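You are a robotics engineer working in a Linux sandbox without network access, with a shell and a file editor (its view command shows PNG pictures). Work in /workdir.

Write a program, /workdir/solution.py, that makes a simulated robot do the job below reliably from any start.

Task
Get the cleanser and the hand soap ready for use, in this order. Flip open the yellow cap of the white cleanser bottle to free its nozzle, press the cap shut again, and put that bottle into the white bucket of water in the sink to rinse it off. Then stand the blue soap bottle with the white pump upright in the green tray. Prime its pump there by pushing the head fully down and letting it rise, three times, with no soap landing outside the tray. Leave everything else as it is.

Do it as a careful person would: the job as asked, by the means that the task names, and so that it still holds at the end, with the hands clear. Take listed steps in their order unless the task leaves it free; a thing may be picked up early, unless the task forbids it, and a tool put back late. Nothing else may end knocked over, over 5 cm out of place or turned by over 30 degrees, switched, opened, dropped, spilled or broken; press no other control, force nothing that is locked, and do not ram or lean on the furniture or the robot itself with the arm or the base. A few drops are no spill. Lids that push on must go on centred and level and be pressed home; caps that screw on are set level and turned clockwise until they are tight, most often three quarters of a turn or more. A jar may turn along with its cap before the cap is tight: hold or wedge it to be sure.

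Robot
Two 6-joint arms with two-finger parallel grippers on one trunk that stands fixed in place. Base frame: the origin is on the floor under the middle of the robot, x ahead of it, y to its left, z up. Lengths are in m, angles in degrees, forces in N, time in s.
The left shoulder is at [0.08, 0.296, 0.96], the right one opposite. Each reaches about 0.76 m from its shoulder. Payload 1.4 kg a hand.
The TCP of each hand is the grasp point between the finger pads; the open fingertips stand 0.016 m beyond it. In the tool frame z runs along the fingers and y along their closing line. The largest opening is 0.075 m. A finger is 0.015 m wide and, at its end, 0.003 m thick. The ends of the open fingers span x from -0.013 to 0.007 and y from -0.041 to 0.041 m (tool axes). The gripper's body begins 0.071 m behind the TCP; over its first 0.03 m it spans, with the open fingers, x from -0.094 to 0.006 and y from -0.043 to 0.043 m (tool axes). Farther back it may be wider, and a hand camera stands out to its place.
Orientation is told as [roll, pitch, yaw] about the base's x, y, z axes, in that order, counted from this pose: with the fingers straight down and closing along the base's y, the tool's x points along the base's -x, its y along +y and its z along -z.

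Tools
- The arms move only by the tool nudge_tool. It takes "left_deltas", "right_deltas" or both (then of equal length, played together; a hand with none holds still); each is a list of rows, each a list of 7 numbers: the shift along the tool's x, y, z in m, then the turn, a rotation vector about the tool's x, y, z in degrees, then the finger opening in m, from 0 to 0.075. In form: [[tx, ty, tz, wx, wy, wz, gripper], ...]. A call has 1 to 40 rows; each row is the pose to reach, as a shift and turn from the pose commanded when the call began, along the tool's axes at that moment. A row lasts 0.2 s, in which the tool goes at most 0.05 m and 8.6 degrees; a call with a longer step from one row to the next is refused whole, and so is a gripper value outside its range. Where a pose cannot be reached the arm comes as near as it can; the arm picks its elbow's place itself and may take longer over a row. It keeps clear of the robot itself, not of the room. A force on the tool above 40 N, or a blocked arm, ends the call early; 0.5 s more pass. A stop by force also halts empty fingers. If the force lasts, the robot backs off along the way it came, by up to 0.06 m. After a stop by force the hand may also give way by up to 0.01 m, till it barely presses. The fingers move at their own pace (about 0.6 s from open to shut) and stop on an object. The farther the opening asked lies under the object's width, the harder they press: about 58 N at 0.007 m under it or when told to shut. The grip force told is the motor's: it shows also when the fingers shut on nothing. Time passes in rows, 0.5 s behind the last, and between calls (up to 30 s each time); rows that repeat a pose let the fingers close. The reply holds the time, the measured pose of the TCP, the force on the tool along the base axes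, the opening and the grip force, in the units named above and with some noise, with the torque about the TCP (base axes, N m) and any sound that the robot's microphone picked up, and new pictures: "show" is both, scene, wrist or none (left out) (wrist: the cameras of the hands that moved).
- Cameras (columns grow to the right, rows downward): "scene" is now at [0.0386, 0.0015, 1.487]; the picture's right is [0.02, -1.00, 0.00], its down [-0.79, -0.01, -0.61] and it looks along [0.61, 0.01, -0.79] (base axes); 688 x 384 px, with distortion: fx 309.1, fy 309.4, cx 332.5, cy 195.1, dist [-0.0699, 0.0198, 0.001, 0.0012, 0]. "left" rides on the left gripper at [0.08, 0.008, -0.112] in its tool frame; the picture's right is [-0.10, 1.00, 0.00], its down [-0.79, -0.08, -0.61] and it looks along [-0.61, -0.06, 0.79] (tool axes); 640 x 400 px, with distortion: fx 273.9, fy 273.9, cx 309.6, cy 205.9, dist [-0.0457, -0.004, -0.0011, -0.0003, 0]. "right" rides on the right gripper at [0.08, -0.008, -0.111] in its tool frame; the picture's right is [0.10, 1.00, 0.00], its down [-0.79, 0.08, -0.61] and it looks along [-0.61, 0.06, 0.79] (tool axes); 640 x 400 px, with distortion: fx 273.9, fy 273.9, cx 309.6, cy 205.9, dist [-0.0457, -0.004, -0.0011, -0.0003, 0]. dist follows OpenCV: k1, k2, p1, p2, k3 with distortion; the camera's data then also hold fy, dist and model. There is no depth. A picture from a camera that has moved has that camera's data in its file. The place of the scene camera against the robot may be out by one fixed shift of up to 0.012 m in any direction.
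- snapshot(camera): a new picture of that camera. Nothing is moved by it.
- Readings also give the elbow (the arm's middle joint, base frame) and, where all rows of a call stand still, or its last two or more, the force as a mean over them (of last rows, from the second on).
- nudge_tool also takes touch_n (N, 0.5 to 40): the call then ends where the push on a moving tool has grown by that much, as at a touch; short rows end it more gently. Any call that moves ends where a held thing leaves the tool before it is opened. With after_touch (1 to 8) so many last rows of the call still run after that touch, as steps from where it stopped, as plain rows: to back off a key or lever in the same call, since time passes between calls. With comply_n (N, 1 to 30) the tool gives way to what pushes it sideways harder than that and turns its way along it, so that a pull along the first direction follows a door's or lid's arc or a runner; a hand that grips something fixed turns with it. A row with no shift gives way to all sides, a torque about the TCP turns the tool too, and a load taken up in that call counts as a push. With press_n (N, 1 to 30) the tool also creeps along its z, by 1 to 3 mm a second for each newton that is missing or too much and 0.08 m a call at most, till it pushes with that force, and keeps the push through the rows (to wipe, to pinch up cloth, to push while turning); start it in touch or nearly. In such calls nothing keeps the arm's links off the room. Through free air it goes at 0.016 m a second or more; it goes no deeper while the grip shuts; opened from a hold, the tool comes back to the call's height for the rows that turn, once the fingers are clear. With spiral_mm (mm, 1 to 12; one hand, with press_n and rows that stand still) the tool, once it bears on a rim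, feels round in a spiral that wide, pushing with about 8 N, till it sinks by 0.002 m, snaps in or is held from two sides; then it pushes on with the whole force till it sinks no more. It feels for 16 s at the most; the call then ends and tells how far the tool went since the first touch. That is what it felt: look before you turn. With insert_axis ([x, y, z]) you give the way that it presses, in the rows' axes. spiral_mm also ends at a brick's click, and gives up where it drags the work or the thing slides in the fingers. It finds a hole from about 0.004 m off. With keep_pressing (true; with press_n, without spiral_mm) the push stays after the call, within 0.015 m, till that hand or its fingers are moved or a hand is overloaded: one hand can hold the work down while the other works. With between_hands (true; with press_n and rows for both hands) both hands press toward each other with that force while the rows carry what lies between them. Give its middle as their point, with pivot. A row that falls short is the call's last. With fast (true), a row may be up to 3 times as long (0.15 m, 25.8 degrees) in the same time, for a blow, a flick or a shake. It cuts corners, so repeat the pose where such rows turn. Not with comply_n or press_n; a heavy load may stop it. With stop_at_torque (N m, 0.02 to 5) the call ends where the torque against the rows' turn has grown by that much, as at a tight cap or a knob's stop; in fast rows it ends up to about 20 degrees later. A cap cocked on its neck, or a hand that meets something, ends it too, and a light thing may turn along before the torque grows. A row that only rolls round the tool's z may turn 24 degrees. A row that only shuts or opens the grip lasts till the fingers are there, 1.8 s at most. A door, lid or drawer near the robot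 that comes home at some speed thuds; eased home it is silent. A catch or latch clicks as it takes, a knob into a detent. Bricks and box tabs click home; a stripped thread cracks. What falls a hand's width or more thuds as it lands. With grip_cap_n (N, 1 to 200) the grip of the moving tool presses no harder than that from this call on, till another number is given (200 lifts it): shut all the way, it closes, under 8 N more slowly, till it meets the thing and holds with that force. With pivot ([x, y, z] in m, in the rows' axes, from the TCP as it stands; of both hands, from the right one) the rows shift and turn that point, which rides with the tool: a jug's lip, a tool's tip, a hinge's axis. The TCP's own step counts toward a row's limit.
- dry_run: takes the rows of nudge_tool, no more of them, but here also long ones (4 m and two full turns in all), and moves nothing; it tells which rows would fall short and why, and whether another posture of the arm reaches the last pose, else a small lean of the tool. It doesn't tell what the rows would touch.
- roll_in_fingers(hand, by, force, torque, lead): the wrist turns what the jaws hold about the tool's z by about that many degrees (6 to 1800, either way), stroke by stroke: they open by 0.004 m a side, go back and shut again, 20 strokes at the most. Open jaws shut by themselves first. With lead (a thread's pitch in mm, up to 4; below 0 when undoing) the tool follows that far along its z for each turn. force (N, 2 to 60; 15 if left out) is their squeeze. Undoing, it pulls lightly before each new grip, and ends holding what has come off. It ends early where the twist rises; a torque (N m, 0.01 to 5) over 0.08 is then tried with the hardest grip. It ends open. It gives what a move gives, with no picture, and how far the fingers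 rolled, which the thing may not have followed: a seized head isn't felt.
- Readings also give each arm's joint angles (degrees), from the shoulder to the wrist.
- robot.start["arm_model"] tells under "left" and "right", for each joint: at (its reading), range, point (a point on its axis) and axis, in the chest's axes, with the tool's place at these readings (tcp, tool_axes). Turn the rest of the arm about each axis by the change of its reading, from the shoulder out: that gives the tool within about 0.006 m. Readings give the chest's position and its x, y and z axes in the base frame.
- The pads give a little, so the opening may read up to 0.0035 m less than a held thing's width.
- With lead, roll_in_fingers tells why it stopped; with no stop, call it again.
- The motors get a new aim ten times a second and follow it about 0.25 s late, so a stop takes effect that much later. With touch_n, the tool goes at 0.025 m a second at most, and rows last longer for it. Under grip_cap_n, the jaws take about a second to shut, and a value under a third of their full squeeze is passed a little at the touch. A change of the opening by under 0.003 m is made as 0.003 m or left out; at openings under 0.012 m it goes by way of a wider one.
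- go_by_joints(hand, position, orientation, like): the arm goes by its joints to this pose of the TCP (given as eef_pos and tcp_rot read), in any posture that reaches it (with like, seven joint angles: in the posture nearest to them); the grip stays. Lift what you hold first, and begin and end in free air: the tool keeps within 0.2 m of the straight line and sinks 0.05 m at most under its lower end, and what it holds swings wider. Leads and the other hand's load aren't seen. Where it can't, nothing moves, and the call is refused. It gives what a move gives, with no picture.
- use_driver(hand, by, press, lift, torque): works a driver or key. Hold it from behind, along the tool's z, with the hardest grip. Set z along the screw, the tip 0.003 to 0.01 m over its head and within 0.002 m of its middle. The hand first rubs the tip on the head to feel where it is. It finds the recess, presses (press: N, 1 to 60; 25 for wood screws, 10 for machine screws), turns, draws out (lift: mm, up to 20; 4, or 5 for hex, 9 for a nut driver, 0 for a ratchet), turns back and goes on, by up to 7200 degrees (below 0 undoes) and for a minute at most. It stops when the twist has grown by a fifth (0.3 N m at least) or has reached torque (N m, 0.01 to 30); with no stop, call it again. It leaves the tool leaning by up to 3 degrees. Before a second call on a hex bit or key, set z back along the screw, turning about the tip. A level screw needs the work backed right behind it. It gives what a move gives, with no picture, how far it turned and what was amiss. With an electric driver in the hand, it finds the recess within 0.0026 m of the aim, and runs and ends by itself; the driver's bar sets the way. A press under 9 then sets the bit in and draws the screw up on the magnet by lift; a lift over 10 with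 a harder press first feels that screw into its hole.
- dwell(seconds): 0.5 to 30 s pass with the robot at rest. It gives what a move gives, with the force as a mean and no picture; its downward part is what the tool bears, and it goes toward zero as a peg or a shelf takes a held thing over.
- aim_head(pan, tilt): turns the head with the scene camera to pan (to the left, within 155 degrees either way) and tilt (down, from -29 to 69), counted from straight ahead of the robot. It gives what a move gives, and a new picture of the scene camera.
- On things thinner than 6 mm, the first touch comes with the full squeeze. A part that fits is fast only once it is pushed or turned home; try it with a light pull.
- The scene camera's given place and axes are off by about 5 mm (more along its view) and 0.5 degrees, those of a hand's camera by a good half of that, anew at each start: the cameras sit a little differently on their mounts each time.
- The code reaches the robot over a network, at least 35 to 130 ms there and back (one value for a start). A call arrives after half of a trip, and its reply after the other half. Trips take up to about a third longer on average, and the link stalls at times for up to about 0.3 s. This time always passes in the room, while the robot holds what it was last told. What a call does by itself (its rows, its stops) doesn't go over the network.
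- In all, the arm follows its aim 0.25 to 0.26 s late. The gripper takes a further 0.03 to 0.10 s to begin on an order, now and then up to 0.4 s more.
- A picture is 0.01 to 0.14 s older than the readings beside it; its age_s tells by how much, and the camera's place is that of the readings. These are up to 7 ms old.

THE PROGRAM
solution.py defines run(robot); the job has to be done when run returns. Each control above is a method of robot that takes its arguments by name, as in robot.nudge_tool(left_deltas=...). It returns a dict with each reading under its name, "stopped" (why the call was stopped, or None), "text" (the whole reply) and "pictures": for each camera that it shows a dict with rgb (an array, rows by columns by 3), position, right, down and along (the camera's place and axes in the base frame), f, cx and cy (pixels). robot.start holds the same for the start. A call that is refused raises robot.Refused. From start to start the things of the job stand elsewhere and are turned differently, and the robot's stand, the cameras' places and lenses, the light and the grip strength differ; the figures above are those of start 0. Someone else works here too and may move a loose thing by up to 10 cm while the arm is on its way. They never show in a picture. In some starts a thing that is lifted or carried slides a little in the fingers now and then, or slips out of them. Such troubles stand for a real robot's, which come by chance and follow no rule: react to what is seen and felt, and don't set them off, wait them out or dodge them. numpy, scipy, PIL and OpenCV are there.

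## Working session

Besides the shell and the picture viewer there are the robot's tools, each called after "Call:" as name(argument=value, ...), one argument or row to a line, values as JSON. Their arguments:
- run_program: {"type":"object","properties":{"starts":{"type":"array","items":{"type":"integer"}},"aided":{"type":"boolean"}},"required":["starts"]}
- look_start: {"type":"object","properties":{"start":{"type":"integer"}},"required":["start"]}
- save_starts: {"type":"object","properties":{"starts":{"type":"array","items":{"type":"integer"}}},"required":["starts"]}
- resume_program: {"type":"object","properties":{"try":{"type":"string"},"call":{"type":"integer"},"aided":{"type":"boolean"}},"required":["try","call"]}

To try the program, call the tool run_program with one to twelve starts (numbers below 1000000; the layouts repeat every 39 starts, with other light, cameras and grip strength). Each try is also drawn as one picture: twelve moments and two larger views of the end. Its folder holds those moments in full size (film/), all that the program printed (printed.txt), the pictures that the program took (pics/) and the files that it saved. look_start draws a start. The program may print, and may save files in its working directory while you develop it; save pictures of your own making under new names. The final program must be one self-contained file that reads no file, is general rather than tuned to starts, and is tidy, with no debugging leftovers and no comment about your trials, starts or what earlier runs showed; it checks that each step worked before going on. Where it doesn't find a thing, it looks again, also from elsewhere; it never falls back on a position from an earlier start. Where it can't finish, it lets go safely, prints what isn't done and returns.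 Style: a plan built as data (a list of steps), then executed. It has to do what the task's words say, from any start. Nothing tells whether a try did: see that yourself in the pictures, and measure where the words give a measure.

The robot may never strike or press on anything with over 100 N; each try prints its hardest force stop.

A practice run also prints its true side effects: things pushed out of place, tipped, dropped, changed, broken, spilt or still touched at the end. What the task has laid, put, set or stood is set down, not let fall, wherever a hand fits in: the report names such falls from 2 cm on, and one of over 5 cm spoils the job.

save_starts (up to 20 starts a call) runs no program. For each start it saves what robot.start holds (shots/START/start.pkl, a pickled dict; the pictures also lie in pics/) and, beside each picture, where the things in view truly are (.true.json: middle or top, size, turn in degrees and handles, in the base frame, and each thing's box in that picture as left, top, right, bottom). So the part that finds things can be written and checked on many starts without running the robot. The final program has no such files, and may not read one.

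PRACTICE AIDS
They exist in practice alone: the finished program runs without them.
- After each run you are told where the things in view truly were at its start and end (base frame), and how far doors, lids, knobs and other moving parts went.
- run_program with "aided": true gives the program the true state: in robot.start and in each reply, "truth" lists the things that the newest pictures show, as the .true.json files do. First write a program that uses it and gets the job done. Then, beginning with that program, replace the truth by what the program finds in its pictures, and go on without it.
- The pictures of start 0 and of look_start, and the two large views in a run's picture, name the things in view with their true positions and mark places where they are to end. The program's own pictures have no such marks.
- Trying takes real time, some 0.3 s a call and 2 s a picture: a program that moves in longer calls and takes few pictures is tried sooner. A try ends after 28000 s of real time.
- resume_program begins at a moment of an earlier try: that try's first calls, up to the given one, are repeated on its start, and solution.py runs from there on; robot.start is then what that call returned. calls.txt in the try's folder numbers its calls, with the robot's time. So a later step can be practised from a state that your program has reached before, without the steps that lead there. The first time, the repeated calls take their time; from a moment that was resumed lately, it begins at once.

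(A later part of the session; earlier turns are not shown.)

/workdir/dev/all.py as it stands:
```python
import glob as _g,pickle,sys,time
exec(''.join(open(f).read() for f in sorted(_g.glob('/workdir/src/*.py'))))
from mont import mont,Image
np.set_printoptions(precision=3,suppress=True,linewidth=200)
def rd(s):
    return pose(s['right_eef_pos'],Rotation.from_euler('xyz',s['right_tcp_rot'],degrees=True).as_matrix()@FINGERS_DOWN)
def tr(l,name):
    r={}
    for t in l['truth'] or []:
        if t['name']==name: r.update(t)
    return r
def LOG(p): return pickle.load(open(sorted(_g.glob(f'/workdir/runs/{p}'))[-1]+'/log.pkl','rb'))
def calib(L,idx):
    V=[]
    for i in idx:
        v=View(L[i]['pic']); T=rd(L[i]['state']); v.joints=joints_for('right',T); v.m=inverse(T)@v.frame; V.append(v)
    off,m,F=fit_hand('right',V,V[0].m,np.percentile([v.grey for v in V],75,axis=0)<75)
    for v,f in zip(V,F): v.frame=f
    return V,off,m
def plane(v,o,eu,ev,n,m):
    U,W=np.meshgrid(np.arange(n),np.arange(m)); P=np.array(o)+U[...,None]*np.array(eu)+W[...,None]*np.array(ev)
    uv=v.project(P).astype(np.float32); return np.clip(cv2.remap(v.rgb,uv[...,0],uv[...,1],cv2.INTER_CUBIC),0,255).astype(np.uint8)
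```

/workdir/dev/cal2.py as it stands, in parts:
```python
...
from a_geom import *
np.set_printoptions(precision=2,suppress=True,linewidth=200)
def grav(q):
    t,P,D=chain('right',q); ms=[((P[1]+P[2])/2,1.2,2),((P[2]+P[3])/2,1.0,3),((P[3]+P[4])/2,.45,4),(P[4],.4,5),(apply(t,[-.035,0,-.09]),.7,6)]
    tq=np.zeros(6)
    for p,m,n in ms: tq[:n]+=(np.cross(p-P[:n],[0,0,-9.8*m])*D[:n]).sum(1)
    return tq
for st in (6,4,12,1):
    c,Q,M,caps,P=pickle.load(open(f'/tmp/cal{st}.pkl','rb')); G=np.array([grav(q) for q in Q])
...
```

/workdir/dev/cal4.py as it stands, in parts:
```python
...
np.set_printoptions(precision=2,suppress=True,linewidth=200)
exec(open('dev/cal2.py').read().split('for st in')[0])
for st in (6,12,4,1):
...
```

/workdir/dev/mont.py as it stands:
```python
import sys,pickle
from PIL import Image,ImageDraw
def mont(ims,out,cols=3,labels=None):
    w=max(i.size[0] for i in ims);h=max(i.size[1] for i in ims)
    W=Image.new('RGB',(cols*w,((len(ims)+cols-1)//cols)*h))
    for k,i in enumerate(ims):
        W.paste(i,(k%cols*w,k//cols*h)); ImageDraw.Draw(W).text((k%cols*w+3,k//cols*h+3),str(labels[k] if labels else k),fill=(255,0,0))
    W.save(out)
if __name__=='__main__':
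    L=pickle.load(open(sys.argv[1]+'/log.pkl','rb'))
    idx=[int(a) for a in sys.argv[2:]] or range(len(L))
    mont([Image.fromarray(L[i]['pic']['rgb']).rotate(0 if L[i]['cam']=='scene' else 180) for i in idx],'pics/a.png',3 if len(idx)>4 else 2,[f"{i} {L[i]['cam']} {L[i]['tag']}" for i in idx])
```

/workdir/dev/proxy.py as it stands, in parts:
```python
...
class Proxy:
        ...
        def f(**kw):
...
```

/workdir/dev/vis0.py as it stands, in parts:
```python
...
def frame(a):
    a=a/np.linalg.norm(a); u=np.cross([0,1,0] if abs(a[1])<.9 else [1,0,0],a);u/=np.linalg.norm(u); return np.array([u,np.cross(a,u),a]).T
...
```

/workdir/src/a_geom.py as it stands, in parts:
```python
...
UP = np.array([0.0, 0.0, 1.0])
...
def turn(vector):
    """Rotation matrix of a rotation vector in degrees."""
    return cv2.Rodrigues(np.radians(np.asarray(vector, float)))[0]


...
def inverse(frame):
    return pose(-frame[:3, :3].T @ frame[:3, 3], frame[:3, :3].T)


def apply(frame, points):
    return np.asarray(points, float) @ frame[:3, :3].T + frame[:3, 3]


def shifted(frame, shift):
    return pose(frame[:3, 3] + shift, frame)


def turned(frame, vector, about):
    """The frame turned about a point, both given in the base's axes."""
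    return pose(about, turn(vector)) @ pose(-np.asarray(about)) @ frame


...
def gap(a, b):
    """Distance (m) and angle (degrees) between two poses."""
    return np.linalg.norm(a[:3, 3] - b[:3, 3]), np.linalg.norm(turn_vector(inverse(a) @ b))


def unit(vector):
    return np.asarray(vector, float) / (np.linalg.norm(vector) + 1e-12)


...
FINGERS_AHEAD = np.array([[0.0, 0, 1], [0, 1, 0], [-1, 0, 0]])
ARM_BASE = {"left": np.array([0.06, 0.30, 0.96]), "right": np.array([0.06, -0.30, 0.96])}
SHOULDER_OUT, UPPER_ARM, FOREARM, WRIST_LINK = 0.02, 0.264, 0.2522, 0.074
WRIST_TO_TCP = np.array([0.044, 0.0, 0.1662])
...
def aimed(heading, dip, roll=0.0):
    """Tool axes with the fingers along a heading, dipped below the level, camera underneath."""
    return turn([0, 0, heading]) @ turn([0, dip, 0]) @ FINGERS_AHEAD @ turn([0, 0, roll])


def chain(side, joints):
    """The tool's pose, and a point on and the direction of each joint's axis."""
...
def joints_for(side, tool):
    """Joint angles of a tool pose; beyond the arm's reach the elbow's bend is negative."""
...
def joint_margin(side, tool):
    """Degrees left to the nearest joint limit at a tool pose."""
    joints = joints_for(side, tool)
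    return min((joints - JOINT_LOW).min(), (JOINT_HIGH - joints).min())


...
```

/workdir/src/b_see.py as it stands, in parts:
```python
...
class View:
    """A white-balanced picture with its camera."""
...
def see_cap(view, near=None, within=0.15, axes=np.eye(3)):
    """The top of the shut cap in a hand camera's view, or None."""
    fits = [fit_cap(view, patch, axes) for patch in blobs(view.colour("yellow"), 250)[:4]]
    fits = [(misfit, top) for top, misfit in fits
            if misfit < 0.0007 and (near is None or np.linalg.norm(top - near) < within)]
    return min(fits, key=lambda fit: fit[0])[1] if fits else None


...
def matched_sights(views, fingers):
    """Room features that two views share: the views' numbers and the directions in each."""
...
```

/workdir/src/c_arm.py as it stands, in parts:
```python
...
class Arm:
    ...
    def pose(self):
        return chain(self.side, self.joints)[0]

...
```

Call:
run_program(
  starts=[6,13,20,34],
  aided=true,
)

```text
start 6: the program ran to its end; ended at 37 s after 24 calls; force stops 0; side effects: none; picture: runs/011_start6/film.png
truly, at the start (base frame, m): cream cleanser flip lid middle [0.603, -0.205, 1.038], turned to -0.0 degrees (shut 0.0, open 150.0); cream cleanser middle [0.603, -0.205, 0.931], turned -9.0 degrees; bucket middle [0.653, 0.079, 0.751], turned -84.0 degrees; hand soap bottle middle [0.727, -0.212, 0.894], turned 100.0 degrees; hand soap pump middle [0.728, -0.215, 0.976], slid to -0.0 (shut 0.0, open 0.009); peg tray middle [0.509, -0.357, 0.934], turned 170.0 degrees; bucket handle middle [0.667, -0.056, 0.886], turned to -0.0 degrees (shut 0.0, open 164.0); tall plastic cup middle [0.665, -0.132, 0.695], turned -90.0 degrees; soil level dial middle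 [0.581, -0.554, 1.024], turned to 76.0 degrees (shut 0.0, open 114.0)
truly, at the end (base frame, m): cream cleanser middle [0.603, -0.205, 0.931], turned -9.0 degrees; bucket middle [0.653, 0.079, 0.751], turned -84.0 degrees; hand soap bottle middle [0.727, -0.212, 0.894], turned 100.0 degrees; peg tray top [0.509, -0.357, 0.918], turned 170.0 degrees; bucket handle middle [0.667, -0.056, 0.886], turned to -0.0 degrees (shut 0.0, open 164.0)
truly, parts that move: cream cleanser flip lid turns from 0 (shut) to 150 (open) degrees: -0 at the start, -0 to -0 on the way, -0 at the end; hand soap pump slides from 0 (shut) to 9 (open) mm: -0 at the start, -0 to -0 on the way, -0 at the end; bucket handle turns from 0 (shut) to 164 (open) degrees: -0 at the start, -0 to -0 on the way, -0 at the end; soil level dial turns from 0 (shut) to 114 (open) degrees: 76 at the start, 76 to 76 on the way, 76 at the end; outlet test button slides from 0 (shut) to 2 (open) mm: -0 at the start, -0 to -0 on the way, -0 at the end; outlet reset button slides from 0 (shut) to 2 (open) mm: -0 at the start, -0 to -0 on the way, -0 at the end; wash temperature dial turns from 0 (shut) to 114 (open) degrees: 76 at the start, 76 to 76 on the way, 76 at the end; washer lid turns from 0 (shut) to 103 (open) degrees: -0 at the start, -0 to -0 on the way, -0 at the end
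[ -10. -126.  112.   52.   20.  -15.] [-38. -65.  30. 116.  39. -45.] [ -9. -62.  42.  80.  46. -71.] [ 10. -62.  37.  77.   0.  -0.] [ 24. -63.  41.  79. -36.  68.] [ 34. -39. -11. 120.  -3.   8.] [ 32. -34.  20.  49.  -6. -21.] [ 47. -25. -30. 122. -36.  34.] 
off [-0.    0.47 -2.64  7.02  2.09  2.97] cap [[-16.2, 8.1, 5.4], [-20.4, 3.7, 3.3], [-22.5, 5.8, 3.5]]

start 13: the program ran to its end; ended at 38 s after 24 calls; force stops 0; side effects: none; picture: runs/011_start13/film.png
truly, at the start (base frame, m): cream cleanser flip lid middle [0.637, -0.205, 1.038], turned to -0.0 degrees (shut 0.0, open 150.0); cream cleanser middle [0.637, -0.205, 0.931], turned -158.0 degrees; bucket middle [0.632, 0.079, 0.751], turned -1.0 degrees; hand soap bottle middle [0.776, -0.218, 0.894], turned -86.0 degrees; hand soap pump middle [0.774, -0.215, 0.976], slid to -0.0 (shut 0.0, open 0.009); peg tray middle [0.556, -0.36, 0.934], turned 176.0 degrees; tall plastic cup middle [0.665, -0.132, 0.695], turned -90.0 degrees; soil level dial middle [0.581, -0.554, 1.024], turned to 76.0 degrees (shut 0.0, open 114.0)
truly, at the end (base frame, m): cream cleanser middle [0.637, -0.205, 0.931], turned -158.0 degrees; bucket middle [0.632, 0.079, 0.751], turned -1.0 degrees; hand soap bottle middle [0.776, -0.218, 0.894], turned -86.0 degrees
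truly, parts that move: cream cleanser flip lid turns from 0 (shut) to 150 (open) degrees: -0 at the start, -0 to -0 on the way, -0 at the end; hand soap pump slides from 0 (shut) to 9 (open) mm: -0 at the start, -0 to -0 on the way, -0 at the end; soil level dial turns from 0 (shut) to 114 (open) degrees: 76 at the start, 76 to 76 on the way, 76 at the end; outlet test button slides from 0 (shut) to 2 (open) mm: -0 at the start, -0 to -0 on the way, -0 at the end; outlet reset button slides from 0 (shut) to 2 (open) mm: -0 at the start, -0 to -0 on the way, -0 at the end; bucket handle turns from 0 (shut) to 164 (open) degrees: 0 at the start, 0 to 0 on the way, 0 at the end; wash temperature dial turns from 0 (shut) to 114 (open) degrees: 76 at the start, 76 to 76 on the way, 76 at the end; washer lid turns from 0 (shut) to 103 (open) degrees: -0 at the start, -0 to -0 on the way, -0 at the end
[ -10. -126.  112.   52.   20.  -15.] [-38. -65.  30. 116.  39. -45.] [-11. -58.  39.  75.  52. -69.] [  9. -58.  32.  75.   1.  -1.] [ 24. -57.  34.  78. -38.  66.] [ 34. -39. -11. 120.  -3.   8.] [ 32. -34.  20.  49.  -6. -21.] [ 47. -25. -30. 122. -36.  34.] 
off [-0.    0.61 -0.45 -0.59 -1.16 -1.83] cap [[1.6, -7.2, -0.4], [4.0, -4.1, -1.0], [2.5, -4.3, -1.1]]

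start 20: the program ran to its end; ended at 39 s after 24 calls; force stops 0; side effects: none; picture: runs/011_start20/film.png
truly, at the start (base frame, m): cream cleanser flip lid middle [0.668, -0.201, 1.038], turned to -0.0 degrees (shut 0.0, open 150.0); cream cleanser middle [0.668, -0.201, 0.931], turned 9.0 degrees; bucket middle [0.703, 0.079, 0.751], turned -84.0 degrees; hand soap bottle middle [0.799, -0.209, 0.894], turned 138.0 degrees; hand soap pump middle [0.802, -0.21, 0.976], slid to -0.0 (shut 0.0, open 0.009); peg tray middle [0.572, -0.362, 0.934], turned 169.0 degrees; soil level dial middle [0.631, -0.554, 1.024], turned to 76.0 degrees (shut 0.0, open 114.0)
truly, at the end (base frame, m): cream cleanser middle [0.668, -0.201, 0.931], turned 9.0 degrees; bucket middle [0.703, 0.079, 0.751], turned -84.0 degrees
truly, parts that move: cream cleanser flip lid turns from 0 (shut) to 150 (open) degrees: -0 at the start, -0 to -0 on the way, -0 at the end; hand soap pump slides from 0 (shut) to 9 (open) mm: -0 at the start, -0 to -0 on the way, -0 at the end; soil level dial turns from 0 (shut) to 114 (open) degrees: 76 at the start, 76 to 76 on the way, 76 at the end; wash temperature dial turns from 0 (shut) to 114 (open) degrees: 76 at the start, 76 to 76 on the way, 76 at the end; bucket handle turns from 0 (shut) to 164 (open) degrees: -0 at the start, -0 to -0 on the way, -0 at the end; washer lid turns from 0 (shut) to 103 (open) degrees: -0 at the start, -0 to -0 on the way, -0 at the end; washer cycle dial turns from 0 (shut) to 225 (open) degrees: 0 at the start, 0 to 0 on the way, 0 at the end; castile soap pump slides from 0 (shut) to 9 (open) mm: -0 at the start, -0 to -0 on the way, -0 at the end
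[ -10. -126.  112.   52.   20.  -15.] [-38. -65.  30. 116.  39. -45.] [-11. -51.  30.  74.  54. -67.] [  9. -53.  26.  73.   1.  -1.] [ 24. -51.  25.  77. -40.  64.] [ 34. -39. -11. 120.  -3.   8.] [ 32. -34.  20.  49.  -6. -21.] [ 47. -25. -30. 122. -36.  34.] 
off [ 0.    0.63 -0.74  0.17  0.08 -0.85] cap [[0.9, -1.4, -0.4], [2.0, 0.6, -0.6], [0.1, 0.3, -0.6]]

start 34: the program ran to its end; ended at 35 s after 24 calls; force stops 0; side effects: none; picture: runs/011_start34/film.png
truly, at the start (base frame, m): cream cleanser flip lid middle [0.547, -0.258, 1.038], turned to -0.0 degrees (shut 0.0, open 150.0); cream cleanser middle [0.547, -0.258, 0.931], turned 149.0 degrees; bucket middle [0.581, 0.023, 0.751], turned -171.0 degrees; hand soap bottle middle [0.687, -0.27, 0.894], turned 68.0 degrees; peg tray top [0.481, -0.409, 0.918], turned 170.0 degrees; hand soap pump middle [0.687, -0.273, 0.976], slid to -0.0 (shut 0.0, open 0.009); peg tray middle [0.481, -0.409, 0.934], turned 170.0 degrees; soil level dial middle [0.531, -0.604, 1.024], turned to 76.0 degrees (shut 0.0, open 114.0); bucket handle middle [0.446, 0.003, 0.886], turned to -0.0 degrees (shut 0.0, open 164.0); measuring cup middle [0.677, 0.362, 0.957], turned -63.0 degrees; wash temperature dial middle [0.531, -0.712, 1.024], turned to 76.0 degrees (shut 0.0, open 114.0); washer lid middle [0.217, -0.861, 0.911], turned to -0.0 degrees (shut 0.0, open 103.0)
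truly, at the end (base frame, m): cream cleanser middle [0.547, -0.258, 0.931], turned 149.0 degrees; bucket middle [0.581, 0.023, 0.751], turned -171.0 degrees; hand soap bottle middle [0.687, -0.27, 0.894], turned 68.0 degrees; hand soap pump middle [0.687, -0.273, 0.976], slid to -0.0 (shut 0.0, open 0.009); bucket handle middle [0.446, 0.003, 0.886], turned to -0.0 degrees (shut 0.0, open 164.0); outlet test button middle [0.613, 0.443, 1.168], slid to -0.0 (shut 0.0, open 0.002); outlet reset button middle [0.613, 0.443, 1.177], slid to -0.0 (shut 0.0, open 0.002); night light middle [0.614, 0.43, 1.216], turned 0.0 degrees; measuring cup middle [0.677, 0.362, 0.957], turned -63.0 degrees
truly, parts that move: cream cleanser flip lid turns from 0 (shut) to 150 (open) degrees: -0 at the start, -0 to -0 on the way, -0 at the end; hand soap pump slides from 0 (shut) to 9 (open) mm: -0 at the start, -0 to -0 on the way, -0 at the end; soil level dial turns from 0 (shut) to 114 (open) degrees: 76 at the start, 76 to 76 on the way, 76 at the end; bucket handle turns from 0 (shut) to 164 (open) degrees: -0 at the start, -0 to -0 on the way, -0 at the end; wash temperature dial turns from 0 (shut) to 114 (open) degrees: 76 at the start, 76 to 76 on the way, 76 at the end; washer lid turns from 0 (shut) to 103 (open) degrees: -0 at the start, -0 to -0 on the way, -0 at the end; washer cycle dial turns from 0 (shut) to 225 (open) degrees: 0 at the start, 0 to 0 on the way, 0 at the end; outlet test button slides from 0 (shut) to 2 (open) mm: -0 at the start, -0 to -0 on the way, -0 at the end
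[ -10. -126.  112.   52.   20.  -15.] [-38. -65.  30. 116.  39. -45.] [-24. -74.  61.  82.  60. -87.] [  3. -74.  53.  76.   4.  -5.] [ 16. -76.  57.  78. -28.  63.] [ 34. -39. -11. 120.  -3.   8.] [ 32. -34.  20.  49.  -6. -21.] [ 47. -25. -30. 122. -36.  34.] 
off [-0.    1.   -1.57 -1.33 -0.2  -1.94] cap [[7.9, -3.7, 0.9], [11.3, 1.3, -0.1], [11.5, -0.1, -0.2]]
```

```bash
cd /workdir && cat > dev/cal5.py <<'E'
import sys; sys.path[:0]=['dev']
from all import *
def chain2(q,dl):
    links = ((UP, SHOULDER_OUT), ([0, 1, 0], UPPER_ARM+dl[0]), ([0, 1, 0], FOREARM+dl[1]),([0, 1, 0], WRIST_LINK+dl[2]), (UP, 0.0), ([1, 0, 0], 0.0))
    place, axes = ARM_BASE['right'], np.eye(3)
    for angle, (axis, length) in zip(q, links):
        axes = axes @ turn(np.multiply(axis, angle)); place = place + axes[:, 0] * length
    axes = axes @ FINGERS_AHEAD
    return pose(place + axes @ WRIST_TO_TCP, axes)
for runs in (['010_start6','011_start6'],['010_start12'],['010_start4'],['010_start1'],['011_start13'],['011_start20'],['011_start34']):
    L=[]
    for r in runs:
        A=LOG(r); c=np.array(tr(A[0],'cream cleanser flip lid')['centre'])+[0,0,.005]; L+=[l for l in A if l['cam']=='right'][::2 if '010' in r else 1]
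    V=[]
    for l in L:
        v=View(l['pic']); T=rd(l['state']); v.joints=joints_for('right',T); v.m=inverse(T)@v.frame; V.append(v)
    I,J,a,b=[x[::2] for x in matched_sights(V,np.percentile([v.grey for v in V],75,axis=0)<75)]
    caps=[(k,apply(inverse(v.frame),t)) for k,v in enumerate(V) for t in [see_cap(v,c,.06)] if t is not None]
    print(runs)
    for name,dl in(('joint',1e-6),('links',.006)):
        sp=np.r_[[3]*6,[dl]*6,[.003]*3,[.25]*3,([.0007]*3+[.1]*3)*len(V)]
        def mis(s,lee):
            off,d,*n=(s*sp).reshape(-1,6); seat,*pl=[pose(x[:3],turn(x[3:])) for x in n]
            F=np.array([chain2(v.joints+off,d)@V[0].m@seat@p for v,p in zip(V,pl)])
            u=np.einsum('nij,nj->ni',F[I,:3,:3],a);w=np.einsum('nij,nj->ni',F[J,:3,:3],b);t=F[I,:3,3]-F[J,:3,3];cu=np.cross(t,u);cw=np.cross(t,w)
            e=274*(cu*w).sum(1)/np.sqrt((cu**2+cw**2).sum(1))
            D=np.array([apply(inverse(F[k]),c)-p for k,p in caps]);U=np.array([unit(p) for k,p in caps]);al=(D*U).sum(1); mis.al=al
            return np.r_[lee*np.arctan(e/.4/lee),(D-.8*U*al[:,None]).ravel()/.0006,s]
        s=np.zeros(len(sp))
        for lee in(10,1.5): s=least_squares(mis,s,args=(lee,),max_nfev=12,ftol=1e-4).x
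        x=(s*sp).reshape(-1,6); print('  ',name,x[0].round(2),'sum %.2f'%x[0,1:4].sum(),(x[1,:3]*1e3).round(1),(x[2,:3]*1e3).round(1),x[2,3:].round(2),'play',(x[3:].std(0)*[1e3,1e3,1e3,1,1,1]).round(2),'al %.1f'%(mis.al.mean()*1e3))
E
python3 dev/cal5.py
cat > /tmp/t.py <<'E'
import sys; sys.path[:0]=['dev']
from all import *
ims=[]
for r in ('011_start20','011_start13'):
  for l in LOG(r)[-2:]:
    v=View(l['pic']); T=rd(l['state']); im=plane(v,apply(T,[-.13,0,-.28]),T[:3,2]*.0004,T[:3,0]*.0004,800,620); im=(255*(im/255.)**.55).astype(np.uint8)
    for x in range(-12,12,2):
        for z in range(-28,4,2): cv2.circle(im,(int((z/100+.28)/.0004),int((x/100+.13)/.0004)),3 if x%10==0 and z%10==0 else 1,(255,0,0),-1)
    ims.append(Image.fromarray(im)); print(apply(inverse(T),v.place))
mont(ims,'pics/a.png',2)
E
python3 /tmp/t.py
```

```text
['010_start6', '011_start6']
   joint [-1.14  1.48 -1.71  5.22  2.09  2.27] sum 4.99 [0. 0. 0.] [-3.4  1.2  4.3] [ 0.3  -0.54 -0.33] play [0.93 1.54 1.06 0.22 0.14 0.09] al 8.7
   links [-1.04  0.46 -0.85  5.47  2.21  2.46] sum 5.09 [7.7 5.8 6.9] [-2.6 -3.8  1.1] [ 0.27 -0.53 -0.34] play [0.61 1.38 0.85 0.22 0.1  0.08] al 6.5
['010_start12']
   joint [-0.63  1.18 -1.61  2.76  1.46 -1.32] sum 2.33 [ 0.  0. -0.] [3.6 6.6 0.3] [-0.06  0.08 -0.02] play [0.79 0.66 0.42 0.06 0.1  0.06] al 1.9
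   links [-0.82  1.18 -1.08  2.25  1.43 -1.25] sum 2.35 [ 2.   4.9 -5.9] [ 6.1  2.6 -0.1] [-0.05  0.08 -0.06] play [0.68 0.43 0.43 0.05 0.09 0.05] al 1.9
['010_start4']
   joint [ 0.26  0.74 -0.98  1.62  0.15  0.2 ] sum 1.38 [ 0. -0. -0.] [-2.4  1.4  2.6] [0.1  0.01 0.05] play [0.66 0.44 0.45 0.07 0.16 0.07] al 1.4
   links [ 0.25  0.77 -1.    1.61  0.16  0.21] sum 1.38 [ 0.  -0.2  0. ] [-2.4  1.4  2.6] [0.1  0.01 0.05] play [0.66 0.43 0.45 0.07 0.16 0.07] al 1.4
['010_start1']
   joint [-0.3   0.86 -0.79  1.81  0.85 -0.03] sum 1.88 [ 0.  0. -0.] [ 0.3  4.5 -1. ] [-0.14 -0.09 -0.08] play [0.67 0.34 0.48 0.03 0.08 0.04] al 1.9
   links [-0.31  0.85 -0.42  1.53  0.85 -0.02] sum 1.96 [ 3.   1.8 -2.3] [ 0.6  2.1 -1.4] [-0.08 -0.08 -0.07] play [0.68 0.34 0.36 0.03 0.08 0.04] al 2.0
['011_start13']
   joint [ 0.49  0.25 -0.19 -0.5  -1.16 -1.72] sum -0.45 [-0. -0. -0.] [0.2 4.4 2.7] [-0.03 -0.02 -0.03] play [0.53 0.32 0.25 0.05 0.08 0.05] al 1.0
   links [ 0.55  0.63 -0.28 -0.81 -1.18 -1.83] sum -0.46 [-2.1  1.1 -3.9] [-0.4  4.5  3.6] [-0.02  0.02 -0.  ] play [0.51 0.18 0.15 0.04 0.08 0.04] al 0.2
['011_start20']
   joint [-0.01  0.52 -0.93  0.45  0.12 -0.91] sum 0.04 [-0. -0. -0.] [-3.3  2.6 -1.2] [ 0.27 -0.35 -0.22] play [0.46 0.37 0.25 0.08 0.09 0.05] al 0.2
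   links [ 0.03  0.73 -0.97  0.26  0.07 -0.95] sum 0.02 [-0.  -0.3 -2.1] [-3.6  2.3 -0.7] [ 0.29 -0.35 -0.21] play [0.46 0.36 0.22 0.07 0.09 0.05] al -0.0
['011_start34']
   joint [-0.06  0.25 -1.16 -0.89 -0.16 -1.69] sum -1.80 [-0. -0. -0.] [ 1.8 -1.  -8.2] [-0.06  0.21  0.12] play [0.83 1.28 0.44 0.22 0.15 0.07] al -5.4
   links [ 0.27  1.07 -1.46 -1.69 -0.4  -1.82] sum -2.08 [-3.6 -6.7 -2. ] [ 1.   5.  -6.9] [0.02 0.07 0.02] play [0.74 0.79 0.48 0.12 0.08 0.06] al -5.5
[ 0.298  0.262 -0.177]
[ 0.123  0.377 -0.179]
[ 0.304  0.256 -0.169]
[ 0.137  0.371 -0.171]
```

View /workdir/pics/a.png

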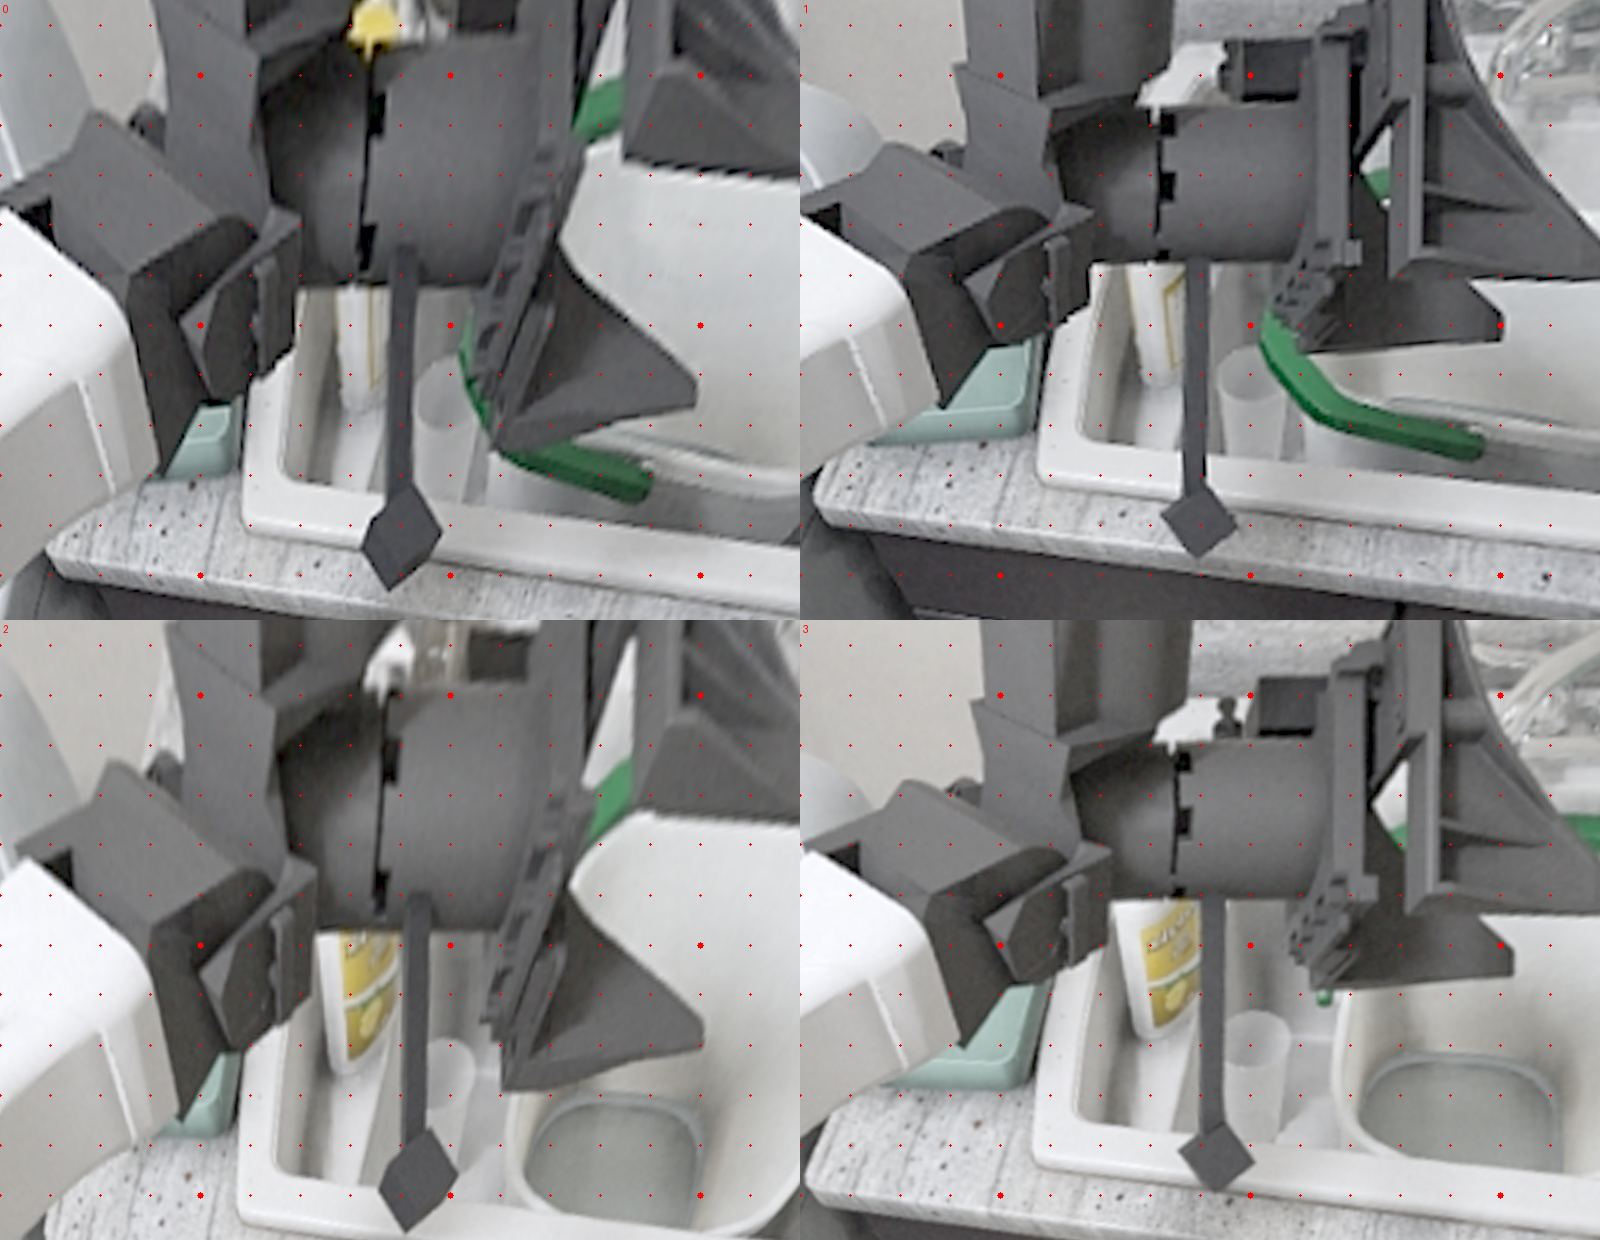

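```bash
cd /workdir && python3 - <<'E'
s=open('dev/cal5.py').read()
s=s.replace("for name,dl in(('joint',1e-6),('links',.006)):","for name,dl in(('split',[1e-6]*3+[3]*3),('base',[.015]*3+[2,2,1e-6]),('scale',[.02]*6),('grav',[1e-6,.3,.3,2,2,2])):").replace("[dl]*6","dl")
s=s.replace("chain2(v.joints+off,d)@","model(name,v.joints+off,d)@").replace("(x[1,:3]*1e3).round(1)","x[1].round(3)")
s=s.replace("for runs in (['010_start6','011_start6'],['010_start12'],['010_start4'],['010_start1'],['011_start13'],['011_start20'],['011_start34']):",open('dev/cal2.py').read().split('for st in')[0].split('linewidth=200)')[1]+'''
def model(name,q,d):
    if name=='split': return pose(chain('right',q+d)[0][:3,3],chain('right',q)[0])
    if name=='base': return turned(shifted(chain('right',q)[0],d[:3]),d[3:],ARM_BASE['right'])
    if name=='scale': return chain('right',q+d*(q-[0,-70,60,50,0,0]))[0]
    if name=='grav': return chain('right',q+d*(grav(q)-grav(np.array([0,-70,60,50,0,0.]))))[0]
for runs in (['010_start6','011_start6'],['010_start12'],['011_start34']):''')
open('dev/cal6.py','w').write(s)
E
python3 dev/cal6.py
```

```text
['010_start6', '011_start6']
   split [-1.39  0.56 -0.75  5.36  2.09  2.41] sum 5.17 [ 0.    -0.     0.    -2.521  0.974 -1.413] [-2.  -5.4  4.2] [ 0.27 -0.38 -0.24] play [0.64 1.46 0.9  0.21 0.13 0.07] al 6.6
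   base [-0.84  0.77 -1.73  6.03  2.18  2.38] sum 5.08 [ 0.015  0.     0.    -0.007  0.375 -0.   ] [-2.6  0.4  2.1] [ 0.27 -0.52 -0.33] play [0.54 1.49 0.82 0.23 0.09 0.08] al -0.7
   scale [-1.17  2.21 -2.65  5.41  2.22  2.29] sum 4.97 [-0.     0.004  0.015  0.012 -0.002 -0.001] [-3.3  1.6  4.3] [ 0.3  -0.46 -0.28] play [0.94 1.37 1.02 0.22 0.1  0.09] al 7.2
   grav [-1.27  1.58 -1.89  5.17  2.29  2.37] sum 4.85 [-0.    -0.083 -0.266  0.161  0.446 -1.122] [-3.1  0.8  5.2] [ 0.14 -0.48 -0.29] play [0.94 1.25 1.1  0.19 0.12 0.09] al 7.1
['010_start12']
   split [-0.98  0.78 -1.13  2.67  1.06 -1.45] sum 2.32 [-0.    -0.     0.    -0.716  1.651  2.065] [ 2.4  3.9 -0.1] [-0.15  0.17  0.07] play [0.75 0.59 0.46 0.05 0.11 0.05] al 1.8
   base [-0.54  0.47 -0.11  2.1   1.41 -1.28] sum 2.47 [ 0.007 -0.     0.004  0.124 -0.482  0.   ] [ 5.4  1.9 -2.3] [-0.    0.08 -0.05] play [0.55 0.54 0.3  0.05 0.09 0.05] al 0.6
   scale [-0.61  1.32 -1.93  2.91  1.38 -1.32] sum 2.30 [-0.005 -0.002  0.001 -0.005 -0.004 -0.004] [4.  6.1 0.3] [-0.1   0.15  0.02] play [0.74 0.63 0.38 0.08 0.09 0.05] al 1.4
   grav [-0.68  1.14 -1.62  2.88  1.41 -1.31] sum 2.39 [ 0.    -0.006  0.303 -0.094  0.557 -0.039] [4.  6.1 1.1] [-0.17  0.13  0.01] play [0.78 0.48 0.4  0.06 0.09 0.05] al 1.6
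['011_start34']
   split [ 0.3   1.39 -2.01 -1.53 -0.56 -1.93] sum -2.15 [0.    0.    0.    2.33  0.149 0.743] [ 0.2  4.8 -8. ] [0.   0.08 0.04] play [0.33 0.86 0.64 0.13 0.08 0.06] al -4.8
   base [ 0.16  1.13 -1.17 -2.04 -0.34 -1.88] sum -2.07 [-0.012 -0.001 -0.001  0.005 -0.2    0.   ] [ 0.9  2.7 -6.2] [0.07 0.13 0.06] play [0.74 0.72 0.41 0.11 0.07 0.05] al -1.3
   scale [ 0.25  0.07 -1.14 -0.16 -0.42 -1.79] sum -1.23 [-0.001  0.014  0.003 -0.    -0.012  0.007] [ 1.5 -1.  -7.7] [-0.41 -0.02 -0.06] play [0.42 0.94 0.5  0.16 0.08 0.05] al -2.4
   grav [ 0.04 -0.21 -0.58 -0.96 -0.27 -1.73] sum -1.75 [-0.     0.076 -0.055 -0.264  0.754 -2.5  ] [ 2.1 -0.4 -7.1] [-0.04  0.11  0.04] play [0.53 1.   0.47 0.18 0.11 0.08] al -4.2
```

```bash
cd /workdir && python3 - <<'E'
s=open('dev/cal6.py').read()
s=s.replace("(('split',[1e-6]*3+[3]*3),('base',[.015]*3+[2,2,1e-6]),('scale',[.02]*6),('grav',[1e-6,.3,.3,2,2,2]))","(('base',[.015]*3+[1e-6]*3),)")
s=s.replace("    I,J,a,b=","    print([np.round(gap(v.m,V[0].m)[1],2).item() for v in V])\n    for v in V: v.joints=joints_for('right',v.frame@inverse(V[0].m))\n    I,J,a,b=")
s=s.replace("in(10,1.5)","in(100,10,3,1.5)").replace("(['010_start6','011_start6'],","(['010_start6'],['011_start6'],['011_start13'],")
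open('dev/cal6.py','w').write(s)
E
python3 dev/cal6.py
```

```text
[0.0, 0.09, 0.11, 0.07, 0.12, 0.08, 0.14, 0.19, 0.06, 0.1, 0.05]
['010_start6']
   base [-0.9   0.26  0.44  4.34  1.77  1.78] sum 5.04 [ 0.019  0.001  0.004  0.    -0.     0.   ] [-1.4 -0.   0.9] [ 0.19 -0.06 -0.01] play [0.37 0.34 0.38 0.04 0.06 0.04] al 1.6
[0.0, 0.1, 0.1, 0.06, 0.18, 0.09, 0.37, 0.25]
['011_start6']
   base [-0.77  0.36 -4.28  8.47  2.05  3.49] sum 4.55 [ 0.009 -0.001 -0.013  0.     0.     0.   ] [-13.4  -3.7   3.7] [ 0.14 -0.61 -0.18] play [0.28 1.17 0.26 0.12 0.07 0.11] al 0.3
[0.0, 0.06, 0.04, 0.09, 0.08, 0.01, 0.07, 0.2]
['011_start13']
   base [ 0.42  0.32 -0.41 -0.39 -1.18 -1.77] sum -0.48 [-0.     0.001 -0.002  0.    -0.    -0.   ] [-0.2  5.3  2.5] [-0.02 -0.01 -0.03] play [0.48 0.35 0.26 0.05 0.07 0.04] al 1.0
[0.0, 0.12, 0.09, 0.07, 0.1, 0.08, 0.03, 0.08, 0.11, 0.1, 0.1]
['010_start12']
   base [-0.51  0.51 -0.39  2.37  1.43 -1.35] sum 2.49 [ 0.007 -0.     0.007  0.    -0.    -0.   ] [ 4.8  2.  -2.7] [-0.05  0.09 -0.03] play [0.57 0.6  0.32 0.06 0.1  0.05] al 0.6
[0.0, 0.08, 0.09, 0.09, 0.08, 0.09, 0.13, 0.21]
['011_start34']
   base [ 0.15  1.12 -1.28 -1.89 -0.39 -1.93] sum -2.05 [-0.012 -0.001  0.     0.    -0.     0.   ] [ 1.2  3.3 -5.8] [0.11 0.11 0.05] play [0.74 0.71 0.36 0.12 0.06 0.05] al -1.8
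```

```bash
cd /workdir && cat > src/d_room.py <<'E'

# ------------------------------------------------------------ keeping clear

BUCKET_FLOOR, BUCKET_RIM, SINK_RIM = 0.625, 0.880, 0.925


def handle_line():
    """The middle line of the bucket's handle, which rests on the bucket's +x end."""
    corners = np.array([[0.005, 0.147], [0.098, 0.143], [0.175, 0.078], [0.175, 0.0]])
    half = np.vstack([np.linspace(a, b, 8, endpoint=False) for a, b in zip(corners, corners[1:])])
    line = np.vstack([half, corners[-1], half * [1, -1]])
    return np.c_[line, 0.867 + 0.137 * line[:, 0]]


HANDLE = handle_line()


def hand_balls(opening):
    """Balls (x, y, z, radius) that fill the hand: fingers, rails, motors, camera and its stalk."""
    y = opening / 2
    finger = np.array([(0, y + .002, .010, .007), (-.004, y + .004, -.010, .011), (-.007, y + .010, -.030, .014),
                       (-.008, y + .018, -.048, .015), (-.04, y + .017, -.045, .017), (-.078, y + .017, -.05, .017),
                       (-.008, .035, -.066, .015), (-.008, .012, -.066, .015), (-.08, .03, -.066, .015)])
    rest = [(-.044, 0, z, .032) for z in (-.09, -.11, -.13, -.16)]
    rest += [(x, 0, -.118, .006) for x in np.arange(-.01, .07, .015)] + [(.085, -.008, -.119, .018)]
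    return np.vstack([finger, finger * [1, -1, 1, 1], rest])


def placed(frame, balls):
    return np.c_[apply(frame, balls[:, :3]), balls[:, 3]]


def arm_balls(tool, hand):
    _, (_, _, elbow, wrist, knuckle, _), _ = chain("right", joints_for("right", tool))
    forearm = np.c_[np.linspace(wrist, elbow, 5), np.full(5, 0.04)]
    return np.vstack([placed(tool, hand), np.r_[knuckle, 0.05], forearm])


def beyond_box(points, half_x, half_y, corner):
    """Level distance outside a rounded rectangle; negative inside."""
    x, y = abs(points[:, 0]) - half_x + corner, abs(points[:, 1]) - half_y + corner
    return np.hypot(np.maximum(x, 0), np.maximum(y, 0)) + np.minimum(np.maximum(x, y), 0) - corner


def clear_of(balls, beside, top):
    """Least gap between balls and an upright body, given their level distances from it."""
    above = balls[:, 2] - top
    outside = np.hypot(np.maximum(beside, 0), np.maximum(above, 0))
    return (outside + np.minimum(np.maximum(beside, above), 0) - balls[:, 3]).min()


def beyond_bucket_wall(local):
    rise = np.clip((local[:, 2] - BUCKET_FLOOR) / (BUCKET_RIM - BUCKET_FLOOR), 0, 1)
    return beyond_box(local, 0.140 + 0.037 * rise, 0.095 + 0.022 * rise, 0.075 + 0.02 * rise)


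def clear_of_bucket(balls, bucket):
    local = placed(inverse(bucket), balls)
    to_handle = np.linalg.norm(local[:, None, :3] - HANDLE, axis=2).min(1) - local[:, 3] - 0.012
    return min(clear_of(local, abs(beyond_bucket_wall(local) - 0.005) - 0.005, BUCKET_RIM), to_handle.min())


def shortfall(value, wanted):
    return max(0.0, 1 - value / wanted) ** 2


def reach_cost(tool):
    joints = joints_for("right", tool)
    return 10 * (shortfall(joint_margin("right", tool), 7) + shortfall(joints[2], 16))


def search(cost, low, high, tries=400, best=3):
    """The cheapest point of a box, and its cost."""
    low, high = np.array(low, float), np.array(high, float)

    def scaled(share):
        return cost(*(low + share * (high - low)))

    starts = sorted(np.random.default_rng(0).random((tries, len(low))), key=scaled)[:best]
    fits = [minimize(scaled, start, method="SLSQP", bounds=[(0, 1)] * len(low), options={"maxiter": 40, "eps": 1e-4})
            for start in starts]
    fit = min(fits, key=lambda f: f.fun)
    return low + fit.x * (high - low), fit.fun

E
cat > /tmp/t.py <<'E'
import sys; sys.path[:0]=['dev']
from all import *
H=hand_balls(.055); BOT=np.array([(0,y,z,.024) for y in(-.017,.017) for z in(-.2,-.16,-.12,-.08)]+[(0,0,-.02,.022)])
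for c,yaw,dx in [((.653,.079),-84,0),((.653,.029),-84,0),((.753,.079),-84,.1),((.703,.079),-84,.05),((.703,.029),-84,.05),((.647,.115),93,0),((.632,.079),-1,0),((.581,.023),-171,-.05),((.603,.079),-84,-.05)]:
  B=pose([*c,0],turn([0,0,yaw])); print(c,yaw)
  for d0 in(25,35,45):
    G=pose([0,0,-.016],aimed(90,d0)); Gi=inverse(G)
    def ev(x,y,h,t):
        cap=pose([c[0]+x,c[1]+y,.627],turn([0,0,h])@turn([0,t,0])@turn([0,0,-90]))@pose([0,0,.215]); cap[2,3]+=.035*abs(np.radians(t)); T=cap@G; b=arm_balls(T,H); bb=placed(inverse(B)@cap,BOT)
        return min(clear_of_bucket(b,B),clear_of(b,b[:,0]-.44-dx,.925)),(-beyond_bucket_wall(bb)-bb[:,3]).min(),T
    def cost(x,y,h,t):
        a,b,T=ev(x,y,h,t); return shortfall(a,.03)+.3*shortfall(b,.012)+reach_cost(T)+(t/14)**4
    t=time.time(); x,f=search(cost,[-.15,-.15,-10,-10],[.1,.15,90,10],1500,5); a,b,T=ev(*x)
    print('   ',d0,x,'cost %.2f hand %.3f bottle %.3f'%(f,a,b),'in' if beyond_bucket_wall(placed(inverse(B)@T,H[-1:]))[0]<0 else 'out',joints_for('right',T).round(),'%.1f'%(time.time()-t))
E
python3 /tmp/t.py
```

```text
(0.653, 0.079) -84
    25 [ 0.002  0.037 60.508 -2.584] cost 0.28 hand 0.014 bottle 0.057 in [ 29.  -8.  16.  18.  29. -13.] 0.8
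    35 [-0.034  0.022  7.799 -2.137] cost 0.46 hand 0.010 bottle 0.023 out [ 41. -16.  24.  30. -28.  20.] 0.8
    45 [-0.025 -0.09  42.613 -2.986] cost 0.84 hand 0.003 bottle 0.010 out [ 24. -32.  50.  26.  14. -13.] 0.7
(0.653, 0.029) -84
    25 [-0.001  0.036 65.373  0.585] cost 0.01 hand 0.027 bottle 0.061 in [ 25. -10.  17.  25.  36. -20.] 0.8
    35 [ 0.006  0.059 65.049 -7.116] cost 0.13 hand 0.023 bottle 0.048 in [ 25. -11.  16.  30.  35. -21.] 0.8
    45 [-0.045  0.04  16.285 -0.234] cost 0.34 hand 0.013 bottle 0.015 out [ 37. -16.  16.  46. -14.  15.] 0.7
(0.753, 0.079) -84
    25 [-0.009 -0.08  15.419 -3.149] cost 1.59 hand -0.008 bottle 0.031 out [26. -7. 16. 14. -9.  4.] 0.8
    35 [-0.014 -0.083 22.816 -6.104] cost 1.34 hand -0.004 bottle 0.024 out [ 24. -10.  16.  23.  -1.   0.] 0.7
    45 [-0.03  -0.075 28.878 -9.129] cost 2.54 hand -0.016 bottle 0.008 out [ 24. -13.  16.  33.   4.  -3.] 0.7
(0.703, 0.079) -84
    25 [-0.013 -0.055  8.315 -0.635] cost 1.14 hand -0.002 bottle 0.037 out [ 32. -17.  32.  11. -21.  10.] 0.9
    35 [-0.025 -0.09  30.243 -2.269] cost 1.09 hand -0.001 bottle 0.011 out [ 24. -26.  44.  14.   5.  -3.] 0.8
    45 [-0.025 -0.093 36.924 -2.831] cost 0.85 hand 0.003 bottle 0.008 out [ 23. -16.  18.  41.  10. -10.] 0.8
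(0.703, 0.029) -84
    25 [-0.051  0.028  6.604  3.988] cost 0.63 hand 0.007 bottle 0.009 out [ 36. -11.  17.  27. -25.  15.] 0.7
    35 [-0.032  0.018  5.659 -2.683] cost 0.47 hand 0.010 bottle 0.025 out [ 35. -12.  16.  32. -24.  16.] 0.7
    45 [-0.027 -0.089 43.392 -2.559] cost 0.85 hand 0.003 bottle 0.009 out [ 17. -21.  28.  38.  19. -18.] 0.7
(0.647, 0.115) 93
    25 [-0.043 -0.071  7.57   3.663] cost 0.61 hand 0.007 bottle 0.010 out [ 37. -29.  53.   8. -26.  15.] 0.7
    35 [-0.041 -0.076  3.02   2.258] cost 0.44 hand 0.010 bottle 0.011 out [ 37. -25.  39.  29. -26.  22.] 0.8
    45 [-0.042 -0.073 15.611  1.166] cost 0.30 hand 0.014 bottle 0.010 out [ 34. -21.  25.  43. -13.  14.] 0.7
(0.632, 0.079) -1
    25 [ 0.016 -0.023  3.177  3.361] cost 0.01 hand 0.029 bottle 0.049 in [ 36. -13.  20.  25. -29.  17.] 0.7
    35 [ 0.014  0.051 34.898 -3.92 ] cost 0.01 hand 0.029 bottle 0.012 in [ 37. -11.  16.  26.  -1.   1.] 0.8
    45 [-0.068 -0.045 85.558  0.78 ] cost 0.25 hand 0.016 bottle 0.009 out [ 27. -17.  16.  64.  37. -50.] 0.8
(0.581, 0.023) -171
    25 [ 0.049  0.055 53.972  0.279] cost 0.00 hand 0.030 bottle 0.013 in [ 29. -23.  44.   6.  22. -11.] 0.5
    35 [ 0.049  0.055 53.972  0.279] cost 0.00 hand 0.031 bottle 0.013 in [ 30. -16.  23.  31.  20. -15.] 0.5
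    45 [ 0.017 -0.004 -4.704  0.397] cost 0.00 hand 0.030 bottle 0.062 in [ 36. -23.  29.  47. -27.  31.] 0.6
(0.603, 0.079) -84
    25 [ 0.034  0.015 56.132  0.337] cost 0.00 hand 0.031 bottle 0.026 in [ 30. -18.  34.  12.  24. -12.] 0.6
    35 [-0.019  0.05  74.01  -1.156] cost 0.00 hand 0.030 bottle 0.052 in [ 33. -13.  16.  39.  33. -26.] 0.8
    45 [-0.022  0.062 75.423 -7.686] cost 0.18 hand 0.021 bottle 0.042 in [ 33. -14.  16.  44.  33. -29.] 0.8
```

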